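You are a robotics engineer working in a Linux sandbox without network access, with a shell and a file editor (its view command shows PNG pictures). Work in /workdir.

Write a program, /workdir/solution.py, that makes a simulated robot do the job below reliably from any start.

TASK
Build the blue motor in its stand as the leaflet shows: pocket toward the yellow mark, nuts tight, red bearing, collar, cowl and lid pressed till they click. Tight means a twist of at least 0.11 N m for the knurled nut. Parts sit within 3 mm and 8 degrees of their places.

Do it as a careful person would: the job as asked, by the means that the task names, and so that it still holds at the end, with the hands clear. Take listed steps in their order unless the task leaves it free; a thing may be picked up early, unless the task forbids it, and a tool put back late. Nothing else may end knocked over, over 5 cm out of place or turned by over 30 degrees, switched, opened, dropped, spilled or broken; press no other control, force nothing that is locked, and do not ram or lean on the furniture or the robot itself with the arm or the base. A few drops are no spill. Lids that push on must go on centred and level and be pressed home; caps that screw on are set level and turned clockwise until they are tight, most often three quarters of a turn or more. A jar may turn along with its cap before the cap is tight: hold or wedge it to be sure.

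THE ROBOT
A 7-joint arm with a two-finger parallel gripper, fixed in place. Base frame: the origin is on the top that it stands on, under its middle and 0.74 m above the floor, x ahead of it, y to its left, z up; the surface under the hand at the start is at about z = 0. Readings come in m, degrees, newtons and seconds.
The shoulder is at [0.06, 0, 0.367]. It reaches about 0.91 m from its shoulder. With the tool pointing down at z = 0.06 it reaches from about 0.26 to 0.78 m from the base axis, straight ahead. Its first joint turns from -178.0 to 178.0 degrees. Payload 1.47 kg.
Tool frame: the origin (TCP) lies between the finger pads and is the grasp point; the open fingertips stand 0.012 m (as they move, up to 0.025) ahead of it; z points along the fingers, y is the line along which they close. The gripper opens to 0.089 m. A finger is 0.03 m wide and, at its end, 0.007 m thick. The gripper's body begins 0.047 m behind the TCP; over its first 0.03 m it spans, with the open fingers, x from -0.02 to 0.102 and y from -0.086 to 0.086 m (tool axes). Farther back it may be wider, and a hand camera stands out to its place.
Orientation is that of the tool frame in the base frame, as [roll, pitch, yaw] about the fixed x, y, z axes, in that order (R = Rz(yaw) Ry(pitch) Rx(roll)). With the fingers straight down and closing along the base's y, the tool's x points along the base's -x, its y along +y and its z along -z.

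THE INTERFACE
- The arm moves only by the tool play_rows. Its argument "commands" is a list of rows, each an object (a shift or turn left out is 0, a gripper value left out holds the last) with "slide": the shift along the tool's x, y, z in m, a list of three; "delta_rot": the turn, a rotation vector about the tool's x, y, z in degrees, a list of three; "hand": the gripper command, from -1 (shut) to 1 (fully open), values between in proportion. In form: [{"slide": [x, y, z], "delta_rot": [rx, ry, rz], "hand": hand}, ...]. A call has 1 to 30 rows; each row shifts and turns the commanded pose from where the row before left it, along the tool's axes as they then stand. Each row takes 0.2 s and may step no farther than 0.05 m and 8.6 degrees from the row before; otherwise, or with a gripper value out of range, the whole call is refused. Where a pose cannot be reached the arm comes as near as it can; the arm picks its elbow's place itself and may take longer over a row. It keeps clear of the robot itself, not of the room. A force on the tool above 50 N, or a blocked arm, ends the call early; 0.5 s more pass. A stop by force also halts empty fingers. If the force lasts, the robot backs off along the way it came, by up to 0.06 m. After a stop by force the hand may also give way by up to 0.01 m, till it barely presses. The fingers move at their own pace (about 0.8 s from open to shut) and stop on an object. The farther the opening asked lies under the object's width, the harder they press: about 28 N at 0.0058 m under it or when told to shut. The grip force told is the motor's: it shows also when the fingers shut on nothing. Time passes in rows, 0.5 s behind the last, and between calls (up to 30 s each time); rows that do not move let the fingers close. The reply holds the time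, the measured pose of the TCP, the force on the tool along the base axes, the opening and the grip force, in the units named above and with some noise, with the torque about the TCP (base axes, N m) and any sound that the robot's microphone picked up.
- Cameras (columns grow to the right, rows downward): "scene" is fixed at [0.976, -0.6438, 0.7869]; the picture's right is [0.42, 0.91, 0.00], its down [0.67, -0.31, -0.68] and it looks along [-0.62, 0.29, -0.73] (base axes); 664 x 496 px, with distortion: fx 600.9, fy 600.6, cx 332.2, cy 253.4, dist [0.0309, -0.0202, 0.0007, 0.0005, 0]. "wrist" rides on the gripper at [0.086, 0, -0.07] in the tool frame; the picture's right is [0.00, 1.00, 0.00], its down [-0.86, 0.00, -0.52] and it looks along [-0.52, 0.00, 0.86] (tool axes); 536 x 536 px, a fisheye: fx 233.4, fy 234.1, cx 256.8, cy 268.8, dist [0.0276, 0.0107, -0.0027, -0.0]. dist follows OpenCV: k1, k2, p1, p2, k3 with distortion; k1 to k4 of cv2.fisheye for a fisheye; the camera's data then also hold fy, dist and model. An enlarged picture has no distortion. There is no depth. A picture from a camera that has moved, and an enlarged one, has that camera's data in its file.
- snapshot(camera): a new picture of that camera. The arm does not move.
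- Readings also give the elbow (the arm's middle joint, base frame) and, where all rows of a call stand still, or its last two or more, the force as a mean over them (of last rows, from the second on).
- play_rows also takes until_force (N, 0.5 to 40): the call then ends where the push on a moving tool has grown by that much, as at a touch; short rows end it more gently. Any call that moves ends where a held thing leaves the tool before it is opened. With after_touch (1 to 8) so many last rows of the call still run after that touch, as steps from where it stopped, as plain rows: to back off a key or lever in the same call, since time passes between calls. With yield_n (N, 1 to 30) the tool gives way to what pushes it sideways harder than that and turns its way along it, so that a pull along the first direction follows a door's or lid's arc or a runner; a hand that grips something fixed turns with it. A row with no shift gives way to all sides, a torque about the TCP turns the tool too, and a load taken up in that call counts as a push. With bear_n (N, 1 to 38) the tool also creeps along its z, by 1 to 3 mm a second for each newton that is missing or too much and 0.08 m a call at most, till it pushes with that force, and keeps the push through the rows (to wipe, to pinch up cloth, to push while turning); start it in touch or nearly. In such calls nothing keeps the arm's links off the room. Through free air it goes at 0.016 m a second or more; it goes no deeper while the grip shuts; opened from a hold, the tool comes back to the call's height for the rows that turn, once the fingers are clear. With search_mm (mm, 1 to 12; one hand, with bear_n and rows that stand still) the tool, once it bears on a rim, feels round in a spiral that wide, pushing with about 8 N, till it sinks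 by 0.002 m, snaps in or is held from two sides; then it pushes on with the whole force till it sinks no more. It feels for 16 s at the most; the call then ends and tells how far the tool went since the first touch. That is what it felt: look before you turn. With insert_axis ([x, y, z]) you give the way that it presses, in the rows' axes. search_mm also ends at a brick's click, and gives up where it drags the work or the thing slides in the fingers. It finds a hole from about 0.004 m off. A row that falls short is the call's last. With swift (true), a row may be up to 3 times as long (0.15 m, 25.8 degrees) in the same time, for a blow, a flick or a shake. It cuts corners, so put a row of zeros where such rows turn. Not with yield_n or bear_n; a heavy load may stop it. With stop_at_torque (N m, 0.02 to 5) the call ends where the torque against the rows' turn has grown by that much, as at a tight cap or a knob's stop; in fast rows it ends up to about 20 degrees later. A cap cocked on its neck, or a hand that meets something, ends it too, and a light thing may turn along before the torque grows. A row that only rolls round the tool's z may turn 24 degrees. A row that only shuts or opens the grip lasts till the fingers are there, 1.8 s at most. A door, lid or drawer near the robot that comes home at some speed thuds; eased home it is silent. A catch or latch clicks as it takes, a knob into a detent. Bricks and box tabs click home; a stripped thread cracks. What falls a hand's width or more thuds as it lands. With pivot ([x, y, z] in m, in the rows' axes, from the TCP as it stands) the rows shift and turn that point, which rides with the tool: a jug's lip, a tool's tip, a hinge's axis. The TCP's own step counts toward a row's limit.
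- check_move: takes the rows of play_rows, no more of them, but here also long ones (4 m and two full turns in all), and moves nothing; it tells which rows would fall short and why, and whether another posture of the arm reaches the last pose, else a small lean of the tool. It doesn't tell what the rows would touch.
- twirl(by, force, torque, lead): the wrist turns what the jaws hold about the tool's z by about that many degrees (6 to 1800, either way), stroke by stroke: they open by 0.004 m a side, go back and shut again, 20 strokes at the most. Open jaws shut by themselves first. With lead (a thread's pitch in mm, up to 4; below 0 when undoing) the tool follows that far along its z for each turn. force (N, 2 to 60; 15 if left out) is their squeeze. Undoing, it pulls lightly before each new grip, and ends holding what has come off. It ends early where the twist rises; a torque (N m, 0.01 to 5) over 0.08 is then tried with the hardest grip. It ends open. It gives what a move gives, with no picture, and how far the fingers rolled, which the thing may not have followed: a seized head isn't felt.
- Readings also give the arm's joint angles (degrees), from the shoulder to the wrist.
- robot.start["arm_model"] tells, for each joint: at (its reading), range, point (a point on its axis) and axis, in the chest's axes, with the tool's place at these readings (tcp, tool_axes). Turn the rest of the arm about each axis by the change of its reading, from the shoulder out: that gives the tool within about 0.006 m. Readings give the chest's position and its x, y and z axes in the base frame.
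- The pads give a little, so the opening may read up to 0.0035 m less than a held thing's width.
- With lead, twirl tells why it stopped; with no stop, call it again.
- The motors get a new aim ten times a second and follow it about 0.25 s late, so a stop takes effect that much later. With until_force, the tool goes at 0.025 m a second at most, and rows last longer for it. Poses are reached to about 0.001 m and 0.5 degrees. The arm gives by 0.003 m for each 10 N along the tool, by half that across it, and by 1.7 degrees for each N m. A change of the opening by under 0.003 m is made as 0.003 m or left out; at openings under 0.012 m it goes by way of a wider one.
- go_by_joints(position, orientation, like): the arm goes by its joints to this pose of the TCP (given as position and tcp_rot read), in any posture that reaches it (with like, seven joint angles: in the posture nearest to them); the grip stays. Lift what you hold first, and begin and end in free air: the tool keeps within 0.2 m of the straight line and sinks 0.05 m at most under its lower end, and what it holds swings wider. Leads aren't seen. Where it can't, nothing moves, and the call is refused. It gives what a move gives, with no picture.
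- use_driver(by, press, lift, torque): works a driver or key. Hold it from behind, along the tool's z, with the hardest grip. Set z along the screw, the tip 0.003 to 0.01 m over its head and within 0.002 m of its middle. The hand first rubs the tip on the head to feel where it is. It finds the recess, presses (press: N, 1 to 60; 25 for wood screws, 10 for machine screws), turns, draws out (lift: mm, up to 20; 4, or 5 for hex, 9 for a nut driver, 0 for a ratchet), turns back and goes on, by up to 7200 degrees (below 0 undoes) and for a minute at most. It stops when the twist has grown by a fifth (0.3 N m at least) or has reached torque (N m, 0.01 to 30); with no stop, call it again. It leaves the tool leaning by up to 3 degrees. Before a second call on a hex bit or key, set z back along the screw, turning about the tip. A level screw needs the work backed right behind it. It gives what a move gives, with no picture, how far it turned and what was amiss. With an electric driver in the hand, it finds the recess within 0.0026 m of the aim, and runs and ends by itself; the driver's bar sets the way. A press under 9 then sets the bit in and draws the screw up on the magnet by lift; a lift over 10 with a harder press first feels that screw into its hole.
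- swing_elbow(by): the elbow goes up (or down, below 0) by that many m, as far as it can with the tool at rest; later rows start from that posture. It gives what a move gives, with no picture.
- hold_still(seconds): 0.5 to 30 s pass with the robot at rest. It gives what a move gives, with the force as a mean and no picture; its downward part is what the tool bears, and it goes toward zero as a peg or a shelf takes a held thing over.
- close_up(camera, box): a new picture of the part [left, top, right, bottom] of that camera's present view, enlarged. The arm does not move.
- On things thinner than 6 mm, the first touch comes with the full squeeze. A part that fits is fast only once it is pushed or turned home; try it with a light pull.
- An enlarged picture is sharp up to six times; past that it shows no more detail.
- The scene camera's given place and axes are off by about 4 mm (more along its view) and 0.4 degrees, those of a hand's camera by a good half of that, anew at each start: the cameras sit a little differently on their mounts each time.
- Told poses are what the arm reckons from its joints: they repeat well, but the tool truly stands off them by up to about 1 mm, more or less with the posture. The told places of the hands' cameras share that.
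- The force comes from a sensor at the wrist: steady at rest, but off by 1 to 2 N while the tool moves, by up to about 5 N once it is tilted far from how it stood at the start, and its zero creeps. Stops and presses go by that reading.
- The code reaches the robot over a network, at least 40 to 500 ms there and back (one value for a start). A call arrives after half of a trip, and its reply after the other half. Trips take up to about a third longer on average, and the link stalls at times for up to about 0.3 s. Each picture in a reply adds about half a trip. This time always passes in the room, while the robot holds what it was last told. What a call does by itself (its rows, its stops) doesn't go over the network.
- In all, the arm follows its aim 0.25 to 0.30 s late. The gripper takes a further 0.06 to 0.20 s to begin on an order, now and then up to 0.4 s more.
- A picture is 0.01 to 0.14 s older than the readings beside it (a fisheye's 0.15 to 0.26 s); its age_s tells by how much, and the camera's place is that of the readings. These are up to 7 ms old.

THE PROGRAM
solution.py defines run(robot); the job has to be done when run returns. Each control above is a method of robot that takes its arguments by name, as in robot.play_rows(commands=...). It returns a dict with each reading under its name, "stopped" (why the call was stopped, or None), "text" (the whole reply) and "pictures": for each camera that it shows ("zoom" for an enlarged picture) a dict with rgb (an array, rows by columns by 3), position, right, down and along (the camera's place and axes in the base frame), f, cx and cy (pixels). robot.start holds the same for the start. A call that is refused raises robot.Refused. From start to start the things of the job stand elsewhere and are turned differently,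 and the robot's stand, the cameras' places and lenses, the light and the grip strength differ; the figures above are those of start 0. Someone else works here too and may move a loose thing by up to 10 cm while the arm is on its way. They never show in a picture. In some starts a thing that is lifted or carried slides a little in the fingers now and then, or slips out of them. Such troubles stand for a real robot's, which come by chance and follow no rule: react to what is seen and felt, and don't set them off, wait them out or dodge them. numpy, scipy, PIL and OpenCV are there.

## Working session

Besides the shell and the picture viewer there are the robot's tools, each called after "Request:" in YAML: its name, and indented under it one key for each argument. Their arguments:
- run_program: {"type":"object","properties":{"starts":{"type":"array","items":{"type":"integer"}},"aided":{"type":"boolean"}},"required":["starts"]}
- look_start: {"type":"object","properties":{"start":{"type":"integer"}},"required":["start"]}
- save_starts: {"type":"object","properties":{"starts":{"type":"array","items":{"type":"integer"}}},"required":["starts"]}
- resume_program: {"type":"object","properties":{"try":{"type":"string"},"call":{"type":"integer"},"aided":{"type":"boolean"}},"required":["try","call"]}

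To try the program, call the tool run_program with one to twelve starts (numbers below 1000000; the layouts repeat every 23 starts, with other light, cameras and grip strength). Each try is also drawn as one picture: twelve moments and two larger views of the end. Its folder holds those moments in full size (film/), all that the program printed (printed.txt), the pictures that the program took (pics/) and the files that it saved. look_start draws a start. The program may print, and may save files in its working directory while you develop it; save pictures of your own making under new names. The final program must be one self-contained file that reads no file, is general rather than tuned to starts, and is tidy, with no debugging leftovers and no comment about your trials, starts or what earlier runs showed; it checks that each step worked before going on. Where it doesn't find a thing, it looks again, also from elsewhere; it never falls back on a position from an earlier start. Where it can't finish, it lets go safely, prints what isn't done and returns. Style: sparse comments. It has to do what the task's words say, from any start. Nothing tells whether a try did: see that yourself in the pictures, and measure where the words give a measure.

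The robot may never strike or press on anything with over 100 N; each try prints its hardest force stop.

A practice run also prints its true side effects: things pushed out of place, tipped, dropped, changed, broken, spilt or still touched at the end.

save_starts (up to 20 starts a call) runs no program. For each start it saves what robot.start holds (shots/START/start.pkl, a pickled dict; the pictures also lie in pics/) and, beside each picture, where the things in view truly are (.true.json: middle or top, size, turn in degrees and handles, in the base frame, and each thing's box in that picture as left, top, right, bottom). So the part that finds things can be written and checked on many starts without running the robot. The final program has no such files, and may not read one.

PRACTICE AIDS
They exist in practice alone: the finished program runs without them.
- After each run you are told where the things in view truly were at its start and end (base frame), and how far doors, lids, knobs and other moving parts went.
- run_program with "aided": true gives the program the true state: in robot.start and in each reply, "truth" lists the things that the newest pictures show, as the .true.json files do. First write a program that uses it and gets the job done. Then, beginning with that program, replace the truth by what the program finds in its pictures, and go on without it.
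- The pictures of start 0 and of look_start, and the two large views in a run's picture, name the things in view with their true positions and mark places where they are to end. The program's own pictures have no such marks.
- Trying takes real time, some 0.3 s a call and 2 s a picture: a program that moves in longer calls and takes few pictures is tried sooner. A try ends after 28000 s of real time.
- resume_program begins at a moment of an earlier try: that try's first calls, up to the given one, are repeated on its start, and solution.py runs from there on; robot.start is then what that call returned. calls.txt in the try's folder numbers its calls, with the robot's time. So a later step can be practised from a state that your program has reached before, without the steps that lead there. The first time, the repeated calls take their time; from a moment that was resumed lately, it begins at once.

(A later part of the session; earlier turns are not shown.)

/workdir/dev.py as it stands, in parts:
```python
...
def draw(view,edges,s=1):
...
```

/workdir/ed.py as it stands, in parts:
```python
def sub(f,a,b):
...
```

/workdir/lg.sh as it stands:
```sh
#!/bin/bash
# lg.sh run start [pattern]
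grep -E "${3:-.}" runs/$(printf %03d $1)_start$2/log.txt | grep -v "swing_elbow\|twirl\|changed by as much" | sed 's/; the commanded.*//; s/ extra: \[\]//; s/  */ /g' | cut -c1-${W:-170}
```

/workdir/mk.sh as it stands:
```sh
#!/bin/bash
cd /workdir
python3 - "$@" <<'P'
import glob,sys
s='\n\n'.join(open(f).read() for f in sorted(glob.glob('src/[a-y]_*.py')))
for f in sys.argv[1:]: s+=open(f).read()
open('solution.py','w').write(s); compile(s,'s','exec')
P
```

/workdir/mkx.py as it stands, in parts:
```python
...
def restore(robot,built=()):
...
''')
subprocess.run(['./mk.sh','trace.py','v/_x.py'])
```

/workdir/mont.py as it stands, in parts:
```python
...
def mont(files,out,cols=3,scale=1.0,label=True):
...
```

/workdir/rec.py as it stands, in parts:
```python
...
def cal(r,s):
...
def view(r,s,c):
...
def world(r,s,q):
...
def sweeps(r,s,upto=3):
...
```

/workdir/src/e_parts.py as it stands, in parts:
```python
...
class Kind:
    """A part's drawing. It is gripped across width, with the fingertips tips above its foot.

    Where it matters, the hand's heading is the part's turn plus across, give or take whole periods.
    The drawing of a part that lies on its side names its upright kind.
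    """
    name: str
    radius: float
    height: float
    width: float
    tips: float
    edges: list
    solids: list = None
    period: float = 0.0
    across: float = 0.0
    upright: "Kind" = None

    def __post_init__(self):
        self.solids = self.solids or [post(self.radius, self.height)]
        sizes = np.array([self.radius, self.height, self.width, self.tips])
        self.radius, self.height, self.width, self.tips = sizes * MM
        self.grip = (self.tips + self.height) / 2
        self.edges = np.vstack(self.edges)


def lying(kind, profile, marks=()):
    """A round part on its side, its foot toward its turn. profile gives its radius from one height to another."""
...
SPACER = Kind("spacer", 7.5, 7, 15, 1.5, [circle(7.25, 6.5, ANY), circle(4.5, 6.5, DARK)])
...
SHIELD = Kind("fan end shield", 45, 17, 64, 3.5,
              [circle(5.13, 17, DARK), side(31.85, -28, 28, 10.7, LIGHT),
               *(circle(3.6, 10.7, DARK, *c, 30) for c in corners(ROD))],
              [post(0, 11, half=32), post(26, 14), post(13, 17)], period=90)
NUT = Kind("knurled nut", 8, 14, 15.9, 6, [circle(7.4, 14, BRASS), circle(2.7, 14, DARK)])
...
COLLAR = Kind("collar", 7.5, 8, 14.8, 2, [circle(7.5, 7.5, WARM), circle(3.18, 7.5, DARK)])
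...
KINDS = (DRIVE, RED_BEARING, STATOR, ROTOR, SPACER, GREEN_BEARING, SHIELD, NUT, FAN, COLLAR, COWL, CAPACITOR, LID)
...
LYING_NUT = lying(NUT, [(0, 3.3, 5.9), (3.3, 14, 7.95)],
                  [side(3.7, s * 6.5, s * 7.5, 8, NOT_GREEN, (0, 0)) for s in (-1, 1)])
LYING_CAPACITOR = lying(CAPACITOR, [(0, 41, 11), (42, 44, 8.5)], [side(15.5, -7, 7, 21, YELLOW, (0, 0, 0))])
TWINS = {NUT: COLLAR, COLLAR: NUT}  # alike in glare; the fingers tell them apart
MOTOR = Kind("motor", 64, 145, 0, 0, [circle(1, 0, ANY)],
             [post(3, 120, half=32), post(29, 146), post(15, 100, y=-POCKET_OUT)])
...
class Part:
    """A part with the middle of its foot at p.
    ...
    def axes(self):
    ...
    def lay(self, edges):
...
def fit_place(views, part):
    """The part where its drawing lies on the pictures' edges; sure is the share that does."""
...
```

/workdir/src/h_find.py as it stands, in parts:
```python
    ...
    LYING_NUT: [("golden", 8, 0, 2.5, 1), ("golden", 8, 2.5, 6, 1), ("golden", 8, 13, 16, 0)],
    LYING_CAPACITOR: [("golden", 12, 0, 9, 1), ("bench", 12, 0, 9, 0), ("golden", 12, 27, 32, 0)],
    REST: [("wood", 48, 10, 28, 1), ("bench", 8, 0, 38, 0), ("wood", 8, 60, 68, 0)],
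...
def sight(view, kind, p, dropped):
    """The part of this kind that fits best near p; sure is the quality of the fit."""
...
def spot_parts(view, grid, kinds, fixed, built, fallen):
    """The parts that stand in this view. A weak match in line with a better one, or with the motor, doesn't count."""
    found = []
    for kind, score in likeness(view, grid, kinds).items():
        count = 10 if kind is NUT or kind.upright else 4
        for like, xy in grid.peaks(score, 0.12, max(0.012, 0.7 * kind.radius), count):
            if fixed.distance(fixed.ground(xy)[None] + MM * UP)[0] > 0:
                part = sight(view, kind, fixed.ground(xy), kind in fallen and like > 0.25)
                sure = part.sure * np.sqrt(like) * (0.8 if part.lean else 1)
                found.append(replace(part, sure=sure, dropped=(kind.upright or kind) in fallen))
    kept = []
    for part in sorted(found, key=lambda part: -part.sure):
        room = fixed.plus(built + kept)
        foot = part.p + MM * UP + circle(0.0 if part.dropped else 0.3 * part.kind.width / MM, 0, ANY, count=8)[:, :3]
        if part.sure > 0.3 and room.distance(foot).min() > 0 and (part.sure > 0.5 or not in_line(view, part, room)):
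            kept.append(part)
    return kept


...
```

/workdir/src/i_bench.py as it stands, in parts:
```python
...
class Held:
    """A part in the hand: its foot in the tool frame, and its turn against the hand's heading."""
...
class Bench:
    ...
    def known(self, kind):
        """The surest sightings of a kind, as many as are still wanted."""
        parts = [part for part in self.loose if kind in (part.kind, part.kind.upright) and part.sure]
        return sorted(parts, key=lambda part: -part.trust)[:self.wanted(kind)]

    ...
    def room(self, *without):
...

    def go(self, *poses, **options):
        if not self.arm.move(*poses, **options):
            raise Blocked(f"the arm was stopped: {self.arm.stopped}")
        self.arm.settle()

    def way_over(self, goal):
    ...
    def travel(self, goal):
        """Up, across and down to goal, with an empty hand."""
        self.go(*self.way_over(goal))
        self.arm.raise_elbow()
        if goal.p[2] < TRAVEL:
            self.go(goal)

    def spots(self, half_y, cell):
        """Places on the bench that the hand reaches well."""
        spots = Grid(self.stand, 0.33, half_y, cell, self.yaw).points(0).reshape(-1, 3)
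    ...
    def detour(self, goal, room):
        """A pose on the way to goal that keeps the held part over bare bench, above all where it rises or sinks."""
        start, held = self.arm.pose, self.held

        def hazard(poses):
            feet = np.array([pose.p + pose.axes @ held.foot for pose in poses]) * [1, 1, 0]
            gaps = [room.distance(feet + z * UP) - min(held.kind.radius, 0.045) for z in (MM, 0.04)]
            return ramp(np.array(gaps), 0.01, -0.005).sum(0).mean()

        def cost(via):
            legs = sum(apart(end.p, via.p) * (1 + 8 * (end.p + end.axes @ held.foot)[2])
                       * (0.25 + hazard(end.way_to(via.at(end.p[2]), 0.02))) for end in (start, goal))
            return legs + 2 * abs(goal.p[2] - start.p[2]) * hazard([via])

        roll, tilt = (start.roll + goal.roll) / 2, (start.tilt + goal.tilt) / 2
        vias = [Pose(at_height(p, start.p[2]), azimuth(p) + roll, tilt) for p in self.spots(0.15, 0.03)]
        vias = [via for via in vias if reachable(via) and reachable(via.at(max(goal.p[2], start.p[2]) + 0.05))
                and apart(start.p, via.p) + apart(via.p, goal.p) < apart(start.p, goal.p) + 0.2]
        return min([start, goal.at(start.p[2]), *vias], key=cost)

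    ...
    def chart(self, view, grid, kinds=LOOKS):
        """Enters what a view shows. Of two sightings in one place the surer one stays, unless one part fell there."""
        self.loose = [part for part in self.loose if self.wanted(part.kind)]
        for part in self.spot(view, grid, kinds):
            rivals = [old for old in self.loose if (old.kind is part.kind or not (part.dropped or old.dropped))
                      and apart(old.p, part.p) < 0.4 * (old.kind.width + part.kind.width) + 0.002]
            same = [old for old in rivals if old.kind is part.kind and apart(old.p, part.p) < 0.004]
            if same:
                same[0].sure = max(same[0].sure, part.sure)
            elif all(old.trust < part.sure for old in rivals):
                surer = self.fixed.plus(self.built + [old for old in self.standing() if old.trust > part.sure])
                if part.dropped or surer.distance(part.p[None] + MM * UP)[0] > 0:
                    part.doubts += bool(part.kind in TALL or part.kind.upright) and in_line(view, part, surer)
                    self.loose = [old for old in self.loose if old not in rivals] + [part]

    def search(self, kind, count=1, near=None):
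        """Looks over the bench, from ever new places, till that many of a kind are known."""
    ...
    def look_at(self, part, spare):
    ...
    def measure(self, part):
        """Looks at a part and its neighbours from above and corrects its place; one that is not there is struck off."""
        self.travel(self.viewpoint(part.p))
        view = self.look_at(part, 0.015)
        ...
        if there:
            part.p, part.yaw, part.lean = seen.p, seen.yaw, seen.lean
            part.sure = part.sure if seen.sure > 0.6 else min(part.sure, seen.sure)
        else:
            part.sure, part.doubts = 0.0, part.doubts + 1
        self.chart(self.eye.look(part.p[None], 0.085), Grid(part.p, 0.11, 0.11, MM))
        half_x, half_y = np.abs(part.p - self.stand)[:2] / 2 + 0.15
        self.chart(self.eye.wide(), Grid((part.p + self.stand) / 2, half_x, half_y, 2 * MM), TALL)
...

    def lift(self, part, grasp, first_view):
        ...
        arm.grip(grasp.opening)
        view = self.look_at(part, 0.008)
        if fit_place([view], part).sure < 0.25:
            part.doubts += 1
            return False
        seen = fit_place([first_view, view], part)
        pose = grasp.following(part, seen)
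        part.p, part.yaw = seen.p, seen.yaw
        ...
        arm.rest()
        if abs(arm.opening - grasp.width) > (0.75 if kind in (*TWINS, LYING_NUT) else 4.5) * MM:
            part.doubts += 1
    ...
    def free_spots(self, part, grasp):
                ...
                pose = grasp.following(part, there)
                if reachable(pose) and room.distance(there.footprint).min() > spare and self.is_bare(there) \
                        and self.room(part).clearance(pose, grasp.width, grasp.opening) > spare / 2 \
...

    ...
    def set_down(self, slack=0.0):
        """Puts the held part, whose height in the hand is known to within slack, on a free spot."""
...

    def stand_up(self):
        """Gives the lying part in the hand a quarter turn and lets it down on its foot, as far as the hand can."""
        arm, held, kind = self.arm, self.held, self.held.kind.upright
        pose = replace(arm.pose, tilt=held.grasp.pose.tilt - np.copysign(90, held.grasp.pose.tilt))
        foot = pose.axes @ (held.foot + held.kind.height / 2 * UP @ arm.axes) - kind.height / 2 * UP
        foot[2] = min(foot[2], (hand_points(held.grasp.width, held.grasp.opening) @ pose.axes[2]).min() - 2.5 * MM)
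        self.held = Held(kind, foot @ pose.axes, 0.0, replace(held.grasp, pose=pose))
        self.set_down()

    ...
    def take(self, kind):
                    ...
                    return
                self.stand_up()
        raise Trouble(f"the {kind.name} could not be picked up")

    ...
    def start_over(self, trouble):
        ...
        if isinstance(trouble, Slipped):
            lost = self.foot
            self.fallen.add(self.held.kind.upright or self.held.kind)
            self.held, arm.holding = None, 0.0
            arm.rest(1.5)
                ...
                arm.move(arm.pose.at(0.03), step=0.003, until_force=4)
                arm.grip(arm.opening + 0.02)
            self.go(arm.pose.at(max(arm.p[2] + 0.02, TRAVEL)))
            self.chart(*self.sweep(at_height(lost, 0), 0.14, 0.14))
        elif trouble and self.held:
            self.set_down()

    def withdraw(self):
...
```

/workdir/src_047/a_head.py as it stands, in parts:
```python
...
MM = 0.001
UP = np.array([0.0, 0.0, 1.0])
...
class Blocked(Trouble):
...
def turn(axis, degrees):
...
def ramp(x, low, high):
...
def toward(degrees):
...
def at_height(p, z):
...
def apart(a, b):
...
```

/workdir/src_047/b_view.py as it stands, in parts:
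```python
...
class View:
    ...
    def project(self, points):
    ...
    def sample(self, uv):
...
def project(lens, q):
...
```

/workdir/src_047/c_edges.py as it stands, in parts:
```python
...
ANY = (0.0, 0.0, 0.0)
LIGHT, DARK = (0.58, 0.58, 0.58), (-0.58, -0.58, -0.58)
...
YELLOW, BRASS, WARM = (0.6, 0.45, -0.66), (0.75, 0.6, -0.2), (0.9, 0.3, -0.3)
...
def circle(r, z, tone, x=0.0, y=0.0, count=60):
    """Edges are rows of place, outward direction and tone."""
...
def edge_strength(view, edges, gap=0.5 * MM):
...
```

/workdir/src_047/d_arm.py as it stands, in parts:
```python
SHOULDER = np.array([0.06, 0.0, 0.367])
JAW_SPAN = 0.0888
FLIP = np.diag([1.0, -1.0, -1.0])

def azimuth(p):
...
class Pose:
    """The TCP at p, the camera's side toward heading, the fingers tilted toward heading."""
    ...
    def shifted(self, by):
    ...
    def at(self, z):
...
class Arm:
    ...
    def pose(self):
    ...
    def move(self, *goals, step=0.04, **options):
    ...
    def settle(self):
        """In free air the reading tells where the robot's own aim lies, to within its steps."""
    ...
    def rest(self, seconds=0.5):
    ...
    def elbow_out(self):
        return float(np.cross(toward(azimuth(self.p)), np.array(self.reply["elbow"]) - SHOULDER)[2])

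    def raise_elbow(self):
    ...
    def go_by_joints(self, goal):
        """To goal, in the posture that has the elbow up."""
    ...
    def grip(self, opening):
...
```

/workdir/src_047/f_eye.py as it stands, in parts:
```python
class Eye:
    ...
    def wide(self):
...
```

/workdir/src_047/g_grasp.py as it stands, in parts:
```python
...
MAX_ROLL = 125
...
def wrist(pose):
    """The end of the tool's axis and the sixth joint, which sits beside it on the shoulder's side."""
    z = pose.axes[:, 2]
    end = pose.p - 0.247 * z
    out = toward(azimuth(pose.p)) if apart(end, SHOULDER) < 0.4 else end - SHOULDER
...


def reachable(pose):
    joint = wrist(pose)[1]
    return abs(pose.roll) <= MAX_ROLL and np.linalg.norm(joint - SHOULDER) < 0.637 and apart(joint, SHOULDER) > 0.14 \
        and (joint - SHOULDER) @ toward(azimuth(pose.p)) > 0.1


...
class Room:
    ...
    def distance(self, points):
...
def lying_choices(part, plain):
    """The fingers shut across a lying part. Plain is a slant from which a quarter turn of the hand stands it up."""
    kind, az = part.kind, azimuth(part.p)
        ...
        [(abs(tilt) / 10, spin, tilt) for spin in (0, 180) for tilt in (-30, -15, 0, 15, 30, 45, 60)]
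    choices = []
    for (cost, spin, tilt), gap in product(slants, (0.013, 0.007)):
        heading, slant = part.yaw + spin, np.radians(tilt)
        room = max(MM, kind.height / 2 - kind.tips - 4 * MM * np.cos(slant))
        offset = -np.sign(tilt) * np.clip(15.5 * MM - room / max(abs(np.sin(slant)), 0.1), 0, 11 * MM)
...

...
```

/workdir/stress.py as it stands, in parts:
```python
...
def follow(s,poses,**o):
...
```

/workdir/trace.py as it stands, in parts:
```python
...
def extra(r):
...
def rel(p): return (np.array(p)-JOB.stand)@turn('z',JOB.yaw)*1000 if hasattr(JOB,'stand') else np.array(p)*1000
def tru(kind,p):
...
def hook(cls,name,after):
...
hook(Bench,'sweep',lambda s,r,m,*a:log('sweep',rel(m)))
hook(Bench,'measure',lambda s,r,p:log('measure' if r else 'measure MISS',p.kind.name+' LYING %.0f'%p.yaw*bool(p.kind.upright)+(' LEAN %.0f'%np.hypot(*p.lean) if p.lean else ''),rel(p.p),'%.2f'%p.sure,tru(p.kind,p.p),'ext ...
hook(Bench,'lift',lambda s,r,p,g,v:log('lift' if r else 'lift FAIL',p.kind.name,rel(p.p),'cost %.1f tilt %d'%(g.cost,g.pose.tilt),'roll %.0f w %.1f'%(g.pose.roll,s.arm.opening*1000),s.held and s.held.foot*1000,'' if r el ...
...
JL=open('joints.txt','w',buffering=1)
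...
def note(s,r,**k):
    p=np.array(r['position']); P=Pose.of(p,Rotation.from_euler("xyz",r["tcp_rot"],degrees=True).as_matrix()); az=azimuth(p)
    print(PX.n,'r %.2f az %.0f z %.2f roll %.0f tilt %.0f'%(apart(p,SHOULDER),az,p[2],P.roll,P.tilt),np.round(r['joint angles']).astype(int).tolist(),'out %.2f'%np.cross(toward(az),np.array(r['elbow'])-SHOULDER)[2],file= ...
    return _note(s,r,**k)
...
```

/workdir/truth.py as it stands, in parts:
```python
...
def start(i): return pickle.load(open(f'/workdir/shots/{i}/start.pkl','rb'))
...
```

```bash
cd /workdir && cat > t40.py <<'E'
from rec import *
import sys
rows=[]
for f in sorted(glob.glob('runs/04[478]_start*/log.txt')):
    r,s=map(int,re.findall(r'(\d+)_start(\d+)',f)[0])
    L=open(f).read().split('\n')
    for i,l in enumerate(L):
        m=re.match(r'\[(\d+)\] measure knurled nut \[([^\]]*)\] ([\d.]+) TRUE \[([^\]]*)\].*tilt(\d+)',l)
        if m and np.hypot(*(np.array(m[2].split(),float)-np.array(m[4].split(),float))[:2])<3:
            try: v=view(r,s,int(m[1])-2)
            except Exception as e: continue
            p=world(r,s,m[2].split())
            a=sight(v,NUT,p,False)
            ring=lambda r:np.median(v.sample(v.project(a.lay(circle(r,14,ANY))[:,:3])[None])[0],axis=0)
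            prof=[ring(x).sum()/ring(5).sum() for x in (2,2.6,3,3.2,3.4,3.6,3.8,4.2)]
            rows.append((int(m[5]),round(float(edge_strength(v,a.lay(circle(3.8,14,DARK)),0.5*MM)),2),np.round(prof,2).tolist(),r,s,int(m[1])))
print(len(rows))
for x in sorted(rows,key=lambda x:-x[1])[:8]: print(x)
print()
for x in sorted(rows,key=lambda x:x[2][4])[:8]: print(x)
E
python3 t40.py
```

```text
Traceback (most recent call last):
  File "/workdir/t40.py", line 16, in <module>
    rows.append((int(m[5]),round(float(edge_strength(v,a.lay(circle(3.8,14,DARK)),0.5*MM)),2),np.round(prof,2).tolist(),r,s,int(m[1])))
                                 ~~~~~^^^^^^^^^^^^^^^^^^^^^^^^^^^^^^^^^^^^^^^^^^^^^^^^^^^^
TypeError: only length-1 arrays can be converted to Python scalars
```

```bash
cd /workdir && sed -i 's/float(edge_strength(v,a.lay(circle(3.8,14,DARK)),0.5\*MM))/float(edge_strength(v,a.lay(circle(3.8,14,DARK))[None],0.5*MM)[0])/' t40.py && python3 t40.py
```

```text
155
(180, 1.0, [0.15000000596046448, 0.1599999964237213, 0.5199999809265137, 0.5400000214576721, 0.5099999904632568, 0.5, 0.7300000190734863, 1.0099999904632568], 48, 409, 907)
(180, 1.0, [0.18000000715255737, 0.1599999964237213, 0.5, 0.49000000953674316, 0.4699999988079071, 0.4699999988079071, 0.7699999809265137, 1.0], 48, 410, 660)
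(180, 1.0, [0.1599999964237213, 0.17000000178813934, 0.46000000834465027, 0.5199999809265137, 0.5099999904632568, 0.5299999713897705, 0.6899999976158142, 1.0], 48, 411, 485)
(0, 0.06, [0.17000000178813934, 0.10999999940395355, 1.0299999713897705, 1.0099999904632568, 1.0, 1.0, 1.0, 1.0], 47, 308, 81)
(0, 0.05, [0.15000000596046448, 0.12999999523162842, 0.9900000095367432, 1.0099999904632568, 0.9900000095367432, 0.9900000095367432, 1.0, 1.0], 48, 410, 801)
(0, 0.03, [0.15000000596046448, 0.10000000149011612, 1.0399999618530273, 1.0099999904632568, 1.0, 1.0, 1.0, 1.0], 47, 308, 397)
(0, 0.02, [0.1899999976158142, 0.1599999964237213, 1.0299999713897705, 1.0099999904632568, 1.0, 1.0, 1.0, 1.0], 44, 206, 533)
(0, 0.02, [0.1599999964237213, 0.20999999344348907, 1.0299999713897705, 1.0099999904632568, 1.0, 1.0, 1.0, 1.0], 44, 210, 677)

(180, 1.0, [0.18000000715255737, 0.1599999964237213, 0.5, 0.49000000953674316, 0.4699999988079071, 0.4699999988079071, 0.7699999809265137, 1.0], 48, 410, 660)
(180, 1.0, [0.15000000596046448, 0.1599999964237213, 0.5199999809265137, 0.5400000214576721, 0.5099999904632568, 0.5, 0.7300000190734863, 1.0099999904632568], 48, 409, 907)
(180, 1.0, [0.1599999964237213, 0.17000000178813934, 0.46000000834465027, 0.5199999809265137, 0.5099999904632568, 0.5299999713897705, 0.6899999976158142, 1.0], 48, 411, 485)
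(0, -0.11, [0.18000000715255737, 0.20000000298023224, 0.949999988079071, 1.0099999904632568, 0.9900000095367432, 1.0, 0.9900000095367432, 0.9900000095367432], 44, 200, 530)
(0, -0.16, [0.15000000596046448, 0.12999999523162842, 0.8600000143051147, 1.0399999618530273, 0.9900000095367432, 1.0, 1.0, 1.0], 44, 202, 432)
(0, -0.02, [0.18000000715255737, 0.2199999988079071, 0.9700000286102295, 1.0099999904632568, 0.9900000095367432, 1.0, 1.0, 1.0], 44, 205, 374)
(0, -0.08, [0.1599999964237213, 0.25, 0.9599999785423279, 1.0099999904632568, 0.9900000095367432, 1.0, 1.0, 1.0], 44, 208, 63)
(0, -0.01, [0.18000000715255737, 0.18000000715255737, 0.9900000095367432, 1.0099999904632568, 0.9900000095367432, 1.0, 1.0, 0.9900000095367432], 44, 209, 374)
```

```bash
cd /workdir && W=200 ./lg.sh 48 406 | tail -42 | head -26; echo; W=220 ./lg.sh 48 400 | grep -A8 -B8 "\[528\]" | head -24
```

```text
[1317] sweep [300. 100. 0.]
[1324] sweep [-120. -0. 0.]
[1331] sweep [160. -0. 0.]
[1338] sweep [400. -0. 0.]
[1345] sweep [-380. -0. 0.]
[1350] measure MISS knurled nut LYING 180 [-21.4 -50.8 6. ] 0.48 TRUE [-27.1 -26.5 114. ] z[0.107, 0.121] tilt0 yaw80.0 extra: [('knurl', 0.31, [127.0, 27.0]), ('knurl', 0.31, [193.0, 25.0]), ('knurl'
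[1355] measure MISS knurled nut LYING 198 [-19.4 -56.1 6. ] 0.41 TRUE [-27.1 -26.5 114. ] z[0.107, 0.121] tilt0 yaw80.0 extra: [('knurl', 0.31, [127.0, 27.0]), ('knurl', 0.31, [193.0, 25.0]), ('knurl'
[1362] sweep [-19.4 -56.1 6. ]
[1369] sweep [ 20. -120. 0.]
[1376] sweep [ 20. 100. 0.]
[1383] sweep [-260. -120. 0.]
[1390] sweep [-260. 100. 0.]
[1397] sweep [ 300. -120. 0.]
[1404] sweep [300. 100. 0.]
[1411] sweep [-120. -0. 0.]
[1418] sweep [160. -0. 0.]
[1423] measure MISS knurled nut LYING 308 [ 19.6 -52.6 6. ] 0.38 TRUE [-27.1 -26.5 114. ] z[0.107, 0.121] tilt0 yaw80.0 extra: [('knurl', 0.35, [127.0, 27.0]), ('knurl', 0.31, [193.0, 25.0]), ('knurl'
[1430] sweep [ 19.6 -52.6 6. ]
[1437] sweep [ 20. -120. 0.]
[1442] measure MISS knurled nut LYING 422 [-14.2 -56.5 6. ] 0.00 TRUE [-27.1 -26.5 114. ] z[0.107, 0.121] tilt0 yaw80.0 extra: [('knurl', 0.35, [127.0, 27.0]), ('knurl', 0.31, [193.0, 25.0]), ('knurl'
[1447] measure MISS knurled nut LYING 360 [-18.1 -50.7 6. ] 0.46 TRUE [-27.1 -26.5 114. ] z[0.107, 0.121] tilt0 yaw80.0 extra: [('knurl', 0.35, [127.0, 27.0]), ('knurl', 0.31, [193.0, 25.0]), ('knurl'
[1454] sweep [-18.1 -50.7 6. ]
[1461] sweep [ 20. -120. 0.]
[1466] measure MISS knurled nut LYING 242 [-15.8 -60. 6. ] 0.00 TRUE [-27.1 -26.5 114. ] z[0.107, 0.121] tilt0 yaw80.0 extra: [('knurl', 0.35, [127.0, 27.0]), ('knurl', 0.31, [193.0, 25.0]), ('knurl',
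[1471] measure MISS knurled nut LYING 198 [-19.5 -56. 6. ] 0.41 TRUE [-27.1 -26.5 114. ] z[0.107, 0.121] tilt0 yaw80.0 extra: [('knurl', 0.35, [127.0, 27.0]), ('knurl', 0.31, [193.0, 25.0]), ('knurl',
Traceback (most recent call last):

[496] via [-116. -39.5] [-120. -30.] [-0. -0.1]
[500] in hand green d [-0.7 0.1 0. ] q 0.87 [ 0.4 -0.2 153.1] w 21.8 TRUE [ 0.2 0. 157. ] z[0.153, 0.16] tilt0 yaw130.0
[502] bear 5 yield_n foot [ 1.7 -0.1 97. ] w 21.8 [0.1, -0.56, 1.02]
[507] locate green bearing [ 0.4 -0.1 97. ] yaw -0.3 q 0.80 TRUE [ 1.2 0. 101. ] z[0.097, 0.104] tilt0 yaw130.0
[507] DONE green bearing t 815 shaft [ 0.2 -0.1 0. ]
[512] measure fan end shield [ 266.1 -145.1 0. ] 0.98 TRUE [ 266.2 -145. 9. ] z[0.0, 0.017] tilt0 yaw53.0
[524] lift fan end shield [ 266.1 -145.1 0. ] cost 4.8 tilt 20 roll -16 w 64.0 [-13.8 0. 24.2] 
[525] via [ 270. -147.8] [ -90. -120.] [ -87.2 -153.8]
[528] TROUBLE Slipped('a part slipped out of the fingers') fan end shield [ -89.1 -150.5 11.3]
[539] sweep [ -89.1 -150.5 0. ]
[539] after TRUE [-128.8 -120. 305. ] z[0.285, 0.325] tilt22 yaw52.0
[546] sweep [-260. 100. 0.]
[553] sweep [ 20. 100. 0.]
[560] sweep [300. 100. 0.]
[567] sweep [-260. -120. 0.]
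[574] sweep [ 20. -120. 0.]
[581] sweep [ 300. -120. 0.]
```

```bash
cd /workdir && W=230 ./lg.sh 48 406 "LYING|TROUBLE|lift FAIL" | grep -v MISS | head -14; sed -n 524,532p runs/048_start400/calls.txt; grep "\[52[5-9]\]\|\[53[0-3]\]" runs/048_start400/log.txt | cut -c1-400; python3 pics.py 4 0.5 48:400:519-536
```

```text
[85] TROUBLE Slipped('test') spacer [106.4 -76.2 115.9]
[137] TROUBLE Slipped('test') drive end shield [-145.4 -163.2 154.6]
[202] TROUBLE Slipped('test') red bearing [ 28. -107.2 223.6]
[411] TROUBLE Slipped('test') fan end shield [ 160. -118.7 125.3]
[443] TROUBLE Slipped('test') fan end shield [ 31.1 -119.8 192.1]
[506] TROUBLE Slipped('test') knurled nut [130.3 -8.9 134.8]
[520] measure knurled nut LYING 122 [147. -28.8 0. ] 0.80 TRUE [146.9 -28.3 8. ] z[-0.001, 0.017] tilt90 yaw-148.0
[541] measure knurled nut LYING 122 [135.5 -29.9 0. ] 1.00 TRUE [134.9 -29.3 8. ] z[-0.002, 0.017] tilt90 yaw-148.0
[548] lift FAIL knurled nut [135.5 -29.9 0. ] cost 3.5 tilt -30 roll -32 w 28.5 None 2TRUE [134.9 -29.3 8. ] z[-0.002, 0.017] tilt90 yaw-148.0
[734] measure knurled nut LYING 121 [135.4 -29.4 0. ] 1.00 TRUE [134.9 -29.3 8. ] z[-0.002, 0.017] tilt90 yaw-148.0 extra: [('knurl', 0.3, [127.0, 27.0])]
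[740] lift FAIL knurled nut [135.4 -29.4 0. ] cost 5.5 tilt -30 roll -32 w 28.8 None 2TRUE [134.9 -29.3 8. ] z[-0.002, 0.017] tilt90 yaw-148.0
[746] measure knurled nut LYING 122 [135.6 -29.5 0. ] 1.00 TRUE [134.9 -29.3 8. ] z[-0.002, 0.017] tilt90 yaw-148.0 extra: [('knurl', 0.3, [127.0, 27.0])]
[752] lift FAIL knurled nut [135.6 -29.5 0. ] cost 7.5 tilt -30 roll -32 w 28.8 None 2TRUE [134.9 -29.3 8. ] z[-0.002, 0.017] tilt90 yaw-148.0
[757] measure knurled nut LYING 122 [135.4 -29.6 0. ] 1.00 TRUE [134.9 -29.3 8. ] z[-0.002, 0.017] tilt90 yaw-148.0 extra: [('knurl', 0.3, [127.0, 27.0])]
524 839.2 s hold_still
525 839.5 s check_move
526 846.6 s play_rows
527 853.3 s play_rows
528 855.3 s play_rows
529 857.5 s hold_still
530 858.7 s play_rows
531 860.0 s play_rows
532 862.0 s play_rows
[525]   via [ 270.  -147.8] [ -90. -120.] [ -87.2 -153.8]
[528] TROUBLE Slipped('a part slipped out of the fingers') fan end shield [ -89.1 -150.5   11.3]
[530]    * play_rows {'until_force': 4} stopped in row 2: the force on the tool changed by as much as was asked; the commanded pose now lies on the row's line, as far along as the tool got
```

View /workdir/v/a.png

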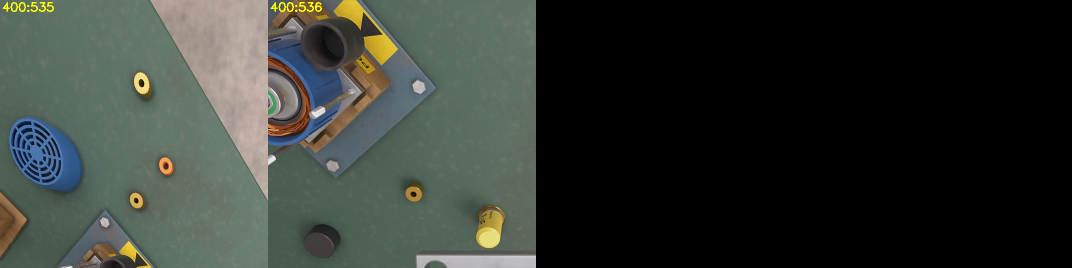

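```bash
cd /workdir && cat > exp11.py <<'E'
def experiment(robot):
    job=restore(robot,KINDS[:6]); a=job.arm
    def show(t): 
        job.eye.wide(); print(t,'w %.1f'%(a.opening*1000),a.reply['grip_force'],rel(a.tips),extra(a.reply)[:80],tru(SHIELD,a.p))
    show('start'); a.rest(1.5); show('rest')
    a.move(a.pose.at(0.03),step=0.003,until_force=4); show('down')
    a.grip(a.opening+0.02); show('open')
    a.move(a.pose.shifted(0.05*UP)); show('up')
E
python3 mkx.py 48 400 exp11.py
```

```text
(no output)
```

Request:
resume_program:
  try: "048_start400"
  call: 528
  aided: true

```text
start 400: the program ran to its end; ended at 863 s after 10 calls; force stops 0; side effects: none; picture: runs/050_start400/film.png
truly, at the start (base frame, m): drive end shield middle [0.209, -0.246, 0.04], turned 144.0 degrees; blue motor stator middle [0.38, -0.263, 0.025], turned -180.0 degrees; cage rotor middle [0.471, -0.282, 0.064], turned 0.0 degrees; bearing spacer middle [0.637, -0.255, 0.004], turned -103.0 degrees; green sealed bearing middle [0.456, -0.209, 0.004], turned 103.0 degrees; fan end shield middle [0.766, -0.27, 0.009], turned 53.0 degrees; cooling fan middle [0.825, -0.042, 0.006], turned 162.0 degrees; little yellow capacitor middle [0.311, -0.146, 0.022], turned 3.0 degrees; red sealed bearing middle [0.49, 0.025, 0.004], turned -6.0 degrees; knurled nut middle [0.347, 0.06, 0.007], turned 54.0 degrees; knurled nut middle [0.495, -0.214, 0.007], turned 86.0 degrees; knurled nut middle [0.398, -0.106, 0.007], turned -119.0 degrees; knurled nut middle [0.606, -0.308, 0.007], turned 160.0 degrees; fan collar middle [0.548, -0.28, 0.004], turned -3.0 degrees; blue fan cowl middle [0.631, -0.183, 0.018], turned 176.0 degrees; pocket lid middle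 [0.399, 0.003, 0.009], turned 43.0 degrees
truly, at the end (base frame, m): drive end shield middle [0.5, -0.125, 0.08], turned 180.0 degrees; blue motor stator middle [0.5, -0.141, 0.074], turned 0.0 degrees; cage rotor middle [0.5, -0.125, 0.074], turned 35.0 degrees; bearing spacer middle [0.5, -0.125, 0.094], turned -83.0 degrees; green sealed bearing middle [0.501, -0.125, 0.101], turned 130.0 degrees; fan end shield middle [0.407, -0.286, 0.009], turned 36.0 degrees; cooling fan middle [0.825, -0.042, 0.006], turned 162.0 degrees; little yellow capacitor middle [0.311, -0.146, 0.022], turned 3.0 degrees; knurled nut middle [0.347, 0.06, 0.007], turned 54.0 degrees; knurled nut middle [0.545, -0.23, 0.007], turned 87.0 degrees; knurled nut middle [0.379, -0.109, 0.007], turned -120.0 degrees; knurled nut middle [0.606, -0.308, 0.007], turned 160.0 degrees; fan collar middle [0.548, -0.28, 0.004], turned -3.0 degrees; blue fan cowl middle [0.631, -0.183, 0.018], turned 176.0 degrees; pocket lid middle [0.399, 0.003, 0.009], turned 43.0 degrees; rotor rest middle [0.66, -0.065, 0.024], turned 0.0 degrees
start w 58.9 1.8 [ -82.  -160.1   19. ]  TRUE [ -87.8 -151.    10. ] z[0.0, 0.02] tilt2 yaw35.0
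rest w 0.0 22.3 [ -79.4 -162.5   22.3] mean force: [-0.06, -0.28, 10.64] TRUE [ -88.8 -158.     9. ] z[0.0, 0.017] tilt0 yaw36.0
down w 0.0 22.3 [ -79.7 -162.3   22.4] stopped in row 2: the force on the tool changed by as much as was asked; the com TRUE [ -88.8 -158.     9. ] z[0.0, 0.017] tilt0 yaw36.0
open w 19.9 0.1 [ -78.9 -162.7   22.6] mean force: [0.7, -0.24, 0.0] TRUE [ -92.8 -161.     9. ] z[0.0, 0.017] tilt0 yaw36.0
up w 19.9 0.1 [ -78.7 -162.2   73.1]  TRUE [ -92.8 -161.     9. ] z[0.0, 0.017] tilt0 yaw36.0
```

```bash
cd /workdir && grep "\[54[1-9]\]\|\[73[5-9]\]\|\[740\]" runs/048_start406/log.txt | cut -c1-300; python3 pics.py 4 0.6 48:406:539-547 48:406:735-740
```

```text
[541] measure knurled nut LYING 122 [135.5 -29.9   0. ] 1.00 TRUE [134.9 -29.3   8. ] z[-0.002, 0.017] tilt90 yaw-148.0 extra: []
[544]    * swing_elbow {'by': 0.2} out of reach, approached as far as the arm can: row 1
[548] lift FAIL knurled nut [135.5 -29.9   0. ] cost 3.5 tilt -30 roll -32 w 28.5 None 2TRUE [134.9 -29.3   8. ] z[-0.002, 0.017] tilt90 yaw-148.0
[740] lift FAIL knurled nut [135.4 -29.4   0. ] cost 5.5 tilt -30 roll -32 w 28.8 None 2TRUE [134.9 -29.3   8. ] z[-0.002, 0.017] tilt90 yaw-148.0
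```

View /workdir/v/a.png

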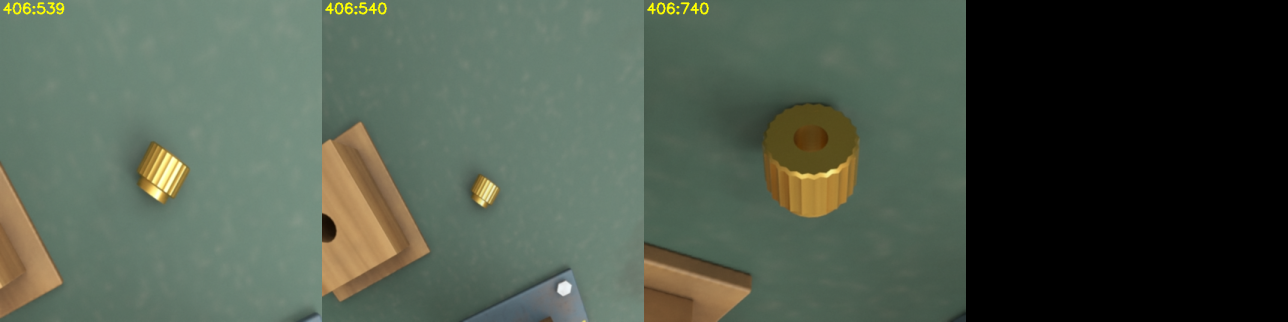

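```bash
cd /workdir && cp -r src src_048 && cat ed.py && cat > /tmp/e1.py <<'E'
from ed import *
# posture
sub('d','''        return float(np.cross(toward(azimuth(self.p)), np.array(self.reply["elbow"]) - SHOULDER)[2])''',
'''        outward = toward(azimuth(self.p - WRIST * self.axes[:, 2]))
        return float(np.cross(outward, np.array(self.reply["elbow"]) - SHOULDER)[2])''')
sub('d','JAW_SPAN = 0.0888\n','JAW_SPAN, WRIST = 0.0888, 0.247\n')
sub('g','end = pose.p - 0.247 * z','end = pose.p - WRIST * z')
sub('g','''def reachable(pose):
    joint = wrist(pose)[1]
    return abs(pose.roll) <= MAX_ROLL and np.linalg.norm(joint - SHOULDER) < 0.637 and apart(joint, SHOULDER) > 0.14 \\
        and (joint - SHOULDER) @ toward(azimuth(pose.p)) > 0.1
''','''def stretch(pose):
    return np.linalg.norm(wrist(pose)[1] - SHOULDER)


def reachable(pose, nearest=0.14):
    joint = wrist(pose)[1]
    return abs(pose.roll) <= MAX_ROLL and stretch(pose) < 0.637 and apart(joint, SHOULDER) > nearest \\
        and (joint - SHOULDER) @ toward(azimuth(pose.p)) > 0.1
''')
sub('i','''    def go(self, *poses, **options):
        if not self.arm.move(*poses, **options):
            raise Blocked(f"the arm was stopped: {self.arm.stopped}")
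        self.arm.settle()
''','''    def go(self, *goals, step=0.04):
        """Moves through free air; in stages where the arm is folded, as its elbow then drifts toward the wall."""
        way = self.arm.way(goals, step)
        while way:
            n = np.searchsorted(np.cumsum([ramp(stretch(pose), 0.28, 0.16) for pose in way]), 2.5) + 1
            stage, way = way[:n], way[n:]
            if not self.arm.follow(stage):
                raise Blocked(f"the arm was stopped: {self.arm.stopped}")
            if way:
                self.arm.raise_elbow()
        self.arm.settle()
''')
sub('i','''        """Up, across and down to goal, with an empty hand."""
        self.go(*self.way_over(goal))
''','''        """Up, across and down to goal, with an empty hand."""
        if abs(self.arm.reply["joint angles"][2]) > 80:  # the first and third joints are wound up against each other
            az = azimuth(self.arm.p)
            free = Pose(at_height(SHOULDER + 0.42 * toward(az), 0.33), az)
            self.arm.move(*self.way_over(free))
            self.arm.go_by_joints(free)
        self.go(*self.way_over(goal))
''')
sub('i','''if reachable(via) and reachable(via.at(max(goal.p[2], start.p[2]) + 0.05))
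''','''if reachable(via, 0.19) and reachable(via.at(max(goal.p[2], start.p[2]) + 0.05))
''')
sub('i','if reachable(pose) and room.distance(there.footprint)','if reachable(pose, 0.19) and room.distance(there.footprint)')
sub('i','''        elif trouble and self.held:
            self.set_down()
''','''        elif trouble:
            arm.raise_elbow()
            if self.held:
                self.set_down()
''')
# release after a slip
sub('i','''            lost = self.foot
            self.fallen.add(self.held.kind.upright or self.held.kind)
''','''            lost, opening = self.foot, self.held.grasp.opening
            self.fallen.add(self.held.kind.family)
''')
sub('i','arm.grip(arm.opening + 0.02)\n','arm.grip(max(arm.opening + 0.02, opening + 0.01))\n')
# families, upturned nut
sub('e','''        self.edges = np.vstack(self.edges)
''','''        self.edges = np.vstack(self.edges)
        self.family = self.upright or self
''')
sub('e','The drawing of a part that lies on its side names its upright kind.','The drawing of a part that has fallen over names its upright kind.')
sub('e','''LYING_CAPACITOR =''','''COUNTERSINK = circle(3.8, 14, DARK)
UPTURNED_NUT = Kind(NUT.name, 8, 14, 15.9, 1, [circle(7.7, 10.7, BRASS), COUNTERSINK], upright=NUT)
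LYING_SPACER, LYING_COLLAR = lying(SPACER, [(0, 7, 7.5)]), lying(COLLAR, [(0, 8, 7.4)])
LYING_CAPACITOR =''')
sub('h','''    LYING_CAPACITOR:''','''    LYING_SPACER: [("golden", 8, 0, 3, 1), ("golden", 8, 10, 13, 0)],
    LYING_COLLAR: [("amber", 8, 0, 3, 1), ("amber", 8, 10, 13, 0)],
    LYING_CAPACITOR:''')
sub('h','dropped=(kind.upright or kind) in fallen','dropped=kind.family in fallen')
sub('g','''    choices = []
    for (cost, spin, tilt), gap in product(slants, (0.013, 0.007)):
        heading, slant = part.yaw + spin, np.radians(tilt)
''','''    yaws, choices = [part.yaw] if kind.period else az + np.arange(-180, 180, 30), []
    for yaw, (cost, spin, tilt), gap in product(yaws, slants, (0.013, 0.007)):
        heading, slant = yaw + spin, np.radians(tilt)
''')
sub('g','"""The fingers shut across a lying part. Plain is a slant from which a quarter turn of the hand stands it up."""','"""The fingers shut across a fallen part. Plain is a slant from which the hand can give it a quarter turn."""')
sub('i','if kind in (part.kind, part.kind.upright) and part.sure]','if kind in (part.kind, part.kind.family) and part.sure]')
sub('i','''            rivals = [old for old in self.loose if (old.kind is part.kind or not (part.dropped or old.dropped))
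''','''            rivals = [old for old in self.loose
                      if (old.kind.family is part.kind.family or not (part.dropped or old.dropped))
''')
sub('i','''            part.sure = part.sure if seen.sure > 0.6 else min(part.sure, seen.sure)
''','''            part.sure = part.sure if seen.sure > 0.6 else min(part.sure, seen.sure)
            if part.kind is NUT and edge_strength(view, part.lay(COUNTERSINK)[None], 0.3 * MM)[0] > 0.7:
                self.fallen.add(NUT)
                part.kind, part.sure = UPTURNED_NUT, 1.0
''')
sub('i','''        view = self.look_at(part, 0.008)
        if fit_place([view], part).sure < 0.25:
            part.doubts += 1
            return False
        seen = fit_place([first_view, view], part)
''','''        views = [first_view] if kind.upright else [first_view, self.look_at(part, 0.008)]
        if fit_place(views[-1:], part).sure < 0.25:
            part.doubts += 1
            return False
        seen = fit_place(views, part)
''')
sub('i','(0.75 if kind in (*TWINS, LYING_NUT) else 4.5)','(0.75 if kind.family in TWINS else 4.5)')
sub('i','''    def stand_up(self):
        """Gives the lying part in the hand a quarter turn and lets it down on its foot, as far as the hand can."""
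        arm, held, kind = self.arm, self.held, self.held.kind.upright
''','''    def quarter_turn(self):
        """Turns the fallen part in the hand toward its foot and lets it down, as far as the hand can."""
        arm, held = self.arm, self.held
        kind = LYING_NUT if held.kind is UPTURNED_NUT else held.kind.upright
''')
sub('i','Held(kind, foot @ pose.axes, 0.0, replace','Held(kind, foot @ pose.axes, 180.0 * (pose.tilt > 0), replace')
sub('i','self.stand_up()','self.quarter_turn()')
E
PYTHONPATH=. python3 /tmp/e1.py && ./mk.sh && W=200 ./lg.sh 48 402 "collar" | tail -12
```

```text
def sub(f,a,b):
    f='/workdir/'+f if '.' in f else [x for x in __import__('glob').glob(f'/workdir/src/{f}_*.py')][0]
    s=open(f).read(); assert s.count(a)==1,(f,a,s.count(a)); open(f,'w').write(s.replace(a,b))
def between(f,a,b,new):
    f='/workdir/'+f if '.' in f else [x for x in __import__('glob').glob(f'/workdir/src/{f}_*.py')][0]
    s=open(f).read(); assert s.count(a)==1,(f,a,s.count(a)); i=s.index(a); j=s.index(b,i) if b else len(s); open(f,'w').write(s[:i]+new+s[j:])
[1133] measure MISS collar LEAN 40 [-143.5 32.4 0. ] 0.00 TRUE [-149.1 29. 8. ] z[-0.001, 0.016] tilt90 yaw-33.0
[1159] measure MISS collar [-150.3 35.3 0. ] 0.00 TRUE [-149.1 29. 8. ] z[-0.001, 0.016] tilt90 yaw-33.0
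[1242] measure MISS collar [-150.3 35.3 0. ] 0.00 TRUE [-149.1 29. 8. ] z[-0.001, 0.016] tilt90 yaw-33.0
[1261] measure MISS collar [-146.3 33.2 0. ] 0.00 TRUE [-149.1 29. 8. ] z[-0.001, 0.016] tilt90 yaw-33.0
[1287] measure MISS collar LEAN 12 [-149.4 36.6 0. ] 0.00 TRUE [-149.1 29. 8. ] z[-0.001, 0.016] tilt90 yaw-33.0
[1306] measure MISS collar LEAN 40 [-143.8 32.9 0. ] 0.00 TRUE [-149.1 29. 8. ] z[-0.001, 0.016] tilt90 yaw-33.0
[1332] measure MISS collar LEAN 21 [-147.7 36. 0. ] 0.00 TRUE [-149.1 29. 8. ] z[-0.001, 0.016] tilt90 yaw-33.0
[1351] measure MISS collar LEAN 39 [-143.8 33. 0. ] 0.00 TRUE [-149.1 29. 8. ] z[-0.001, 0.016] tilt90 yaw-33.0
[1377] measure MISS collar [-150.6 35.6 0. ] 0.00 TRUE [-149.1 29. 8. ] z[-0.001, 0.016] tilt90 yaw-33.0
[1474] measure MISS collar [-143.6 30.7 0. ] 0.00 TRUE [-149.1 29. 8. ] z[-0.001, 0.016] tilt90 yaw-33.0
[1500] measure MISS collar LEAN 35 [-149.7 37.5 0. ] 0.00 TRUE [-149.1 29. 8. ] z[-0.001, 0.016] tilt90 yaw-33.0
<run_path>.Trouble: the collar could not be picked up
```

```bash
cd /workdir && cat > t41.py <<'E'
from rec import *
r,s=48,402
stand,yaw,_,_,fixed=cal(r,s)
built=[Part(MOTOR,stand,yaw)]
rel=lambda p:((p-stand)@turn('z',yaw)*1000).round(1)[:2]
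L=[int(l[1:].split(']')[0]) for l in open(f'runs/{r:03d}_start{s}/log.txt') if '] sweep' in l]
for c,(v,g) in zip(L,sweeps(r,s,200)):
    if 1090<c<1200:
        print(c,[(p.kind.name[:5]+'L'*bool(p.kind.upright),round(float(p.sure),2),rel(p.p).tolist(),round(p.yaw)) for p in spot_parts(v,g,[COLLAR,LYING_COLLAR,LYING_SPACER],fixed,built,{COLLAR,SPACER})])
ims=[]
for c in (1131,1157,1240):
    v=view(r,s,c); p=sight(v,LYING_COLLAR,world(r,s,[-148,31,0]),True); print(p.sure,rel(p.p),p.yaw); ims.append(draw(v,p.edges))
mont(ims,'v/a.png',3,0.7)
E
python3 t41.py 2>&1 | tail -20
```

```text
1095 []
1102 [('spaceL', 0.46, [19.8, -57.0], 270), ('collaL', 0.4, [127.7, 24.5], 270), ('collaL', 0.4, [192.1, 24.4], 270), ('collaL', 0.4, [195.6, 92.4], 0), ('collaL', 0.4, [127.6, 95.8], 90)]
1109 []
1121 [('collaL', 0.67, [-150.0, 28.6], 417), ('spaceL', 0.38, [-36.6, -59.4], 271)]
1128 [('collaL', 0.71, [-150.3, 27.0], 236), ('colla', 0.36, [-143.5, 32.4], 0), ('spaceL', 0.34, [-142.6, -24.2], 173), ('spaceL', 0.32, [-139.6, -4.4], 474), ('spaceL', 0.31, [-126.5, -31.2], 360)]
1140 [('collaL', 0.67, [-149.7, 28.8], 56), ('collaL', 0.57, [-22.1, -49.7], 360)]
1147 [('collaL', 0.71, [-150.5, 27.3], 417), ('spaceL', 0.35, [-138.4, -3.3], 115)]
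1154 [('spaceL', 0.4, [144.8, 24.2], 270), ('collaL', 0.32, [-149.5, 30.6], 265)]
1166 [('collaL', 0.67, [-149.9, 28.7], 237)]
1173 [('collaL', 0.75, [-150.7, 27.4], 237), ('collaL', 0.38, [-138.0, -6.4], 12), ('spaceL', 0.35, [-143.9, -9.0], 147)]
1180 [('spaceL', 0.4, [144.7, 24.1], 270), ('collaL', 0.36, [-149.4, 31.0], 258)]
1188 [('collaL', 0.62, [-148.2, 31.4], 54), ('collaL', 0.4, [-132.8, -18.2], 375), ('spaceL', 0.32, [-125.6, -24.1], 124), ('spaceL', 0.32, [-141.0, -24.4], 199)]
1195 [('collaL', 0.58, [-45.7, -17.1], 360), ('collaL', 0.51, [35.4, 45.6], 9), ('collaL', 0.45, [-149.2, 31.1], 49), ('spaceL', 0.41, [122.9, 25.2], 180), ('spaceL', 0.37, [-14.9, -58.1], 238), ('spaceL', 0.36, [195.5, 25.2], 360), ('collaL', 0.34, [-127.8, -13.1], 508)]
0.875 [-150.1   27. ] 57.25444875481939
0.875 [-150.    26.8] 57.22811300823708
0.9166666666666666 [-150.1   26.9] 237.12117138021893
```

View /workdir/v/a.png

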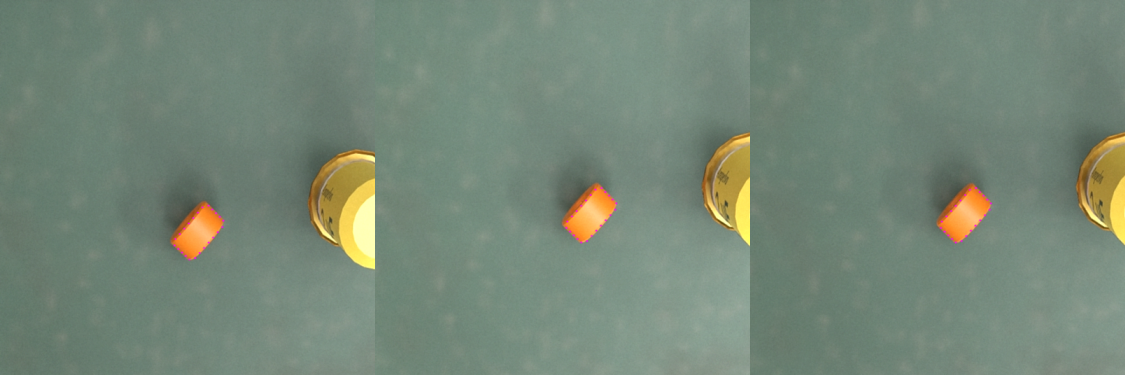

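```bash
cd /workdir && python3 - <<'E'
from ed import *
sub('trace.py',"""'out %.2f'%np.cross(toward(az),np.array(r['elbow'])-SHOULDER)[2],file=JL)""","""'out %.2f'%np.cross(toward(az),np.array(r['elbow'])-SHOULDER)[2],'wall %.3f'%(rel(np.array(r['elbow']))[1]/1000 if 'JOB' in globals() and hasattr(JOB,'stand') else 0),file=JL)""")
sub('trace.py',"""p.kind.name+' LYING %.0f'%p.yaw*bool(p.kind.upright)""","""p.kind.name+(' UPTURNED' if p.kind is UPTURNED_NUT else ' LYING %.0f'%p.yaw*bool(p.kind.upright))""")
open('trace.py','a').write("hook(Arm,'go_by_joints',lambda s,r,g:log('go_by_joints',np.round(s.reply['joint angles'])))\n")
E
cat > jt.py <<'E'
import sys,glob,re,numpy as np
for f in sorted(glob.glob(f'runs/{int(sys.argv[1]):03d}_*/joints.txt')):
    L=[l for l in open(f) if 'wall' in l]
    J=np.array([eval(re.search(r'\[.*\]',l)[0]) for l in L]); out=np.array([float(l.split()[-3]) for l in L]); w=np.array([float(l.split()[-1]) for l in L])
    log=open(f.replace('joints','log')).read()
    print(f.split('/')[1],'wall %.3f'%w.max(),'out %.2f'%np.abs(out).max(),'j2min',J[:,1].min(),'j3max',np.abs(J[:,2]).max(),'j4max',J[:,3].max(),'swings',log.count('swing_elbow'),'gbj',log.count('go_by_joints'),'trouble',log.count('TROUBLE'),'|',L[w.argmax()].strip()[:70])
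E
./mk.sh trace.py
```

```text
(no output)
```

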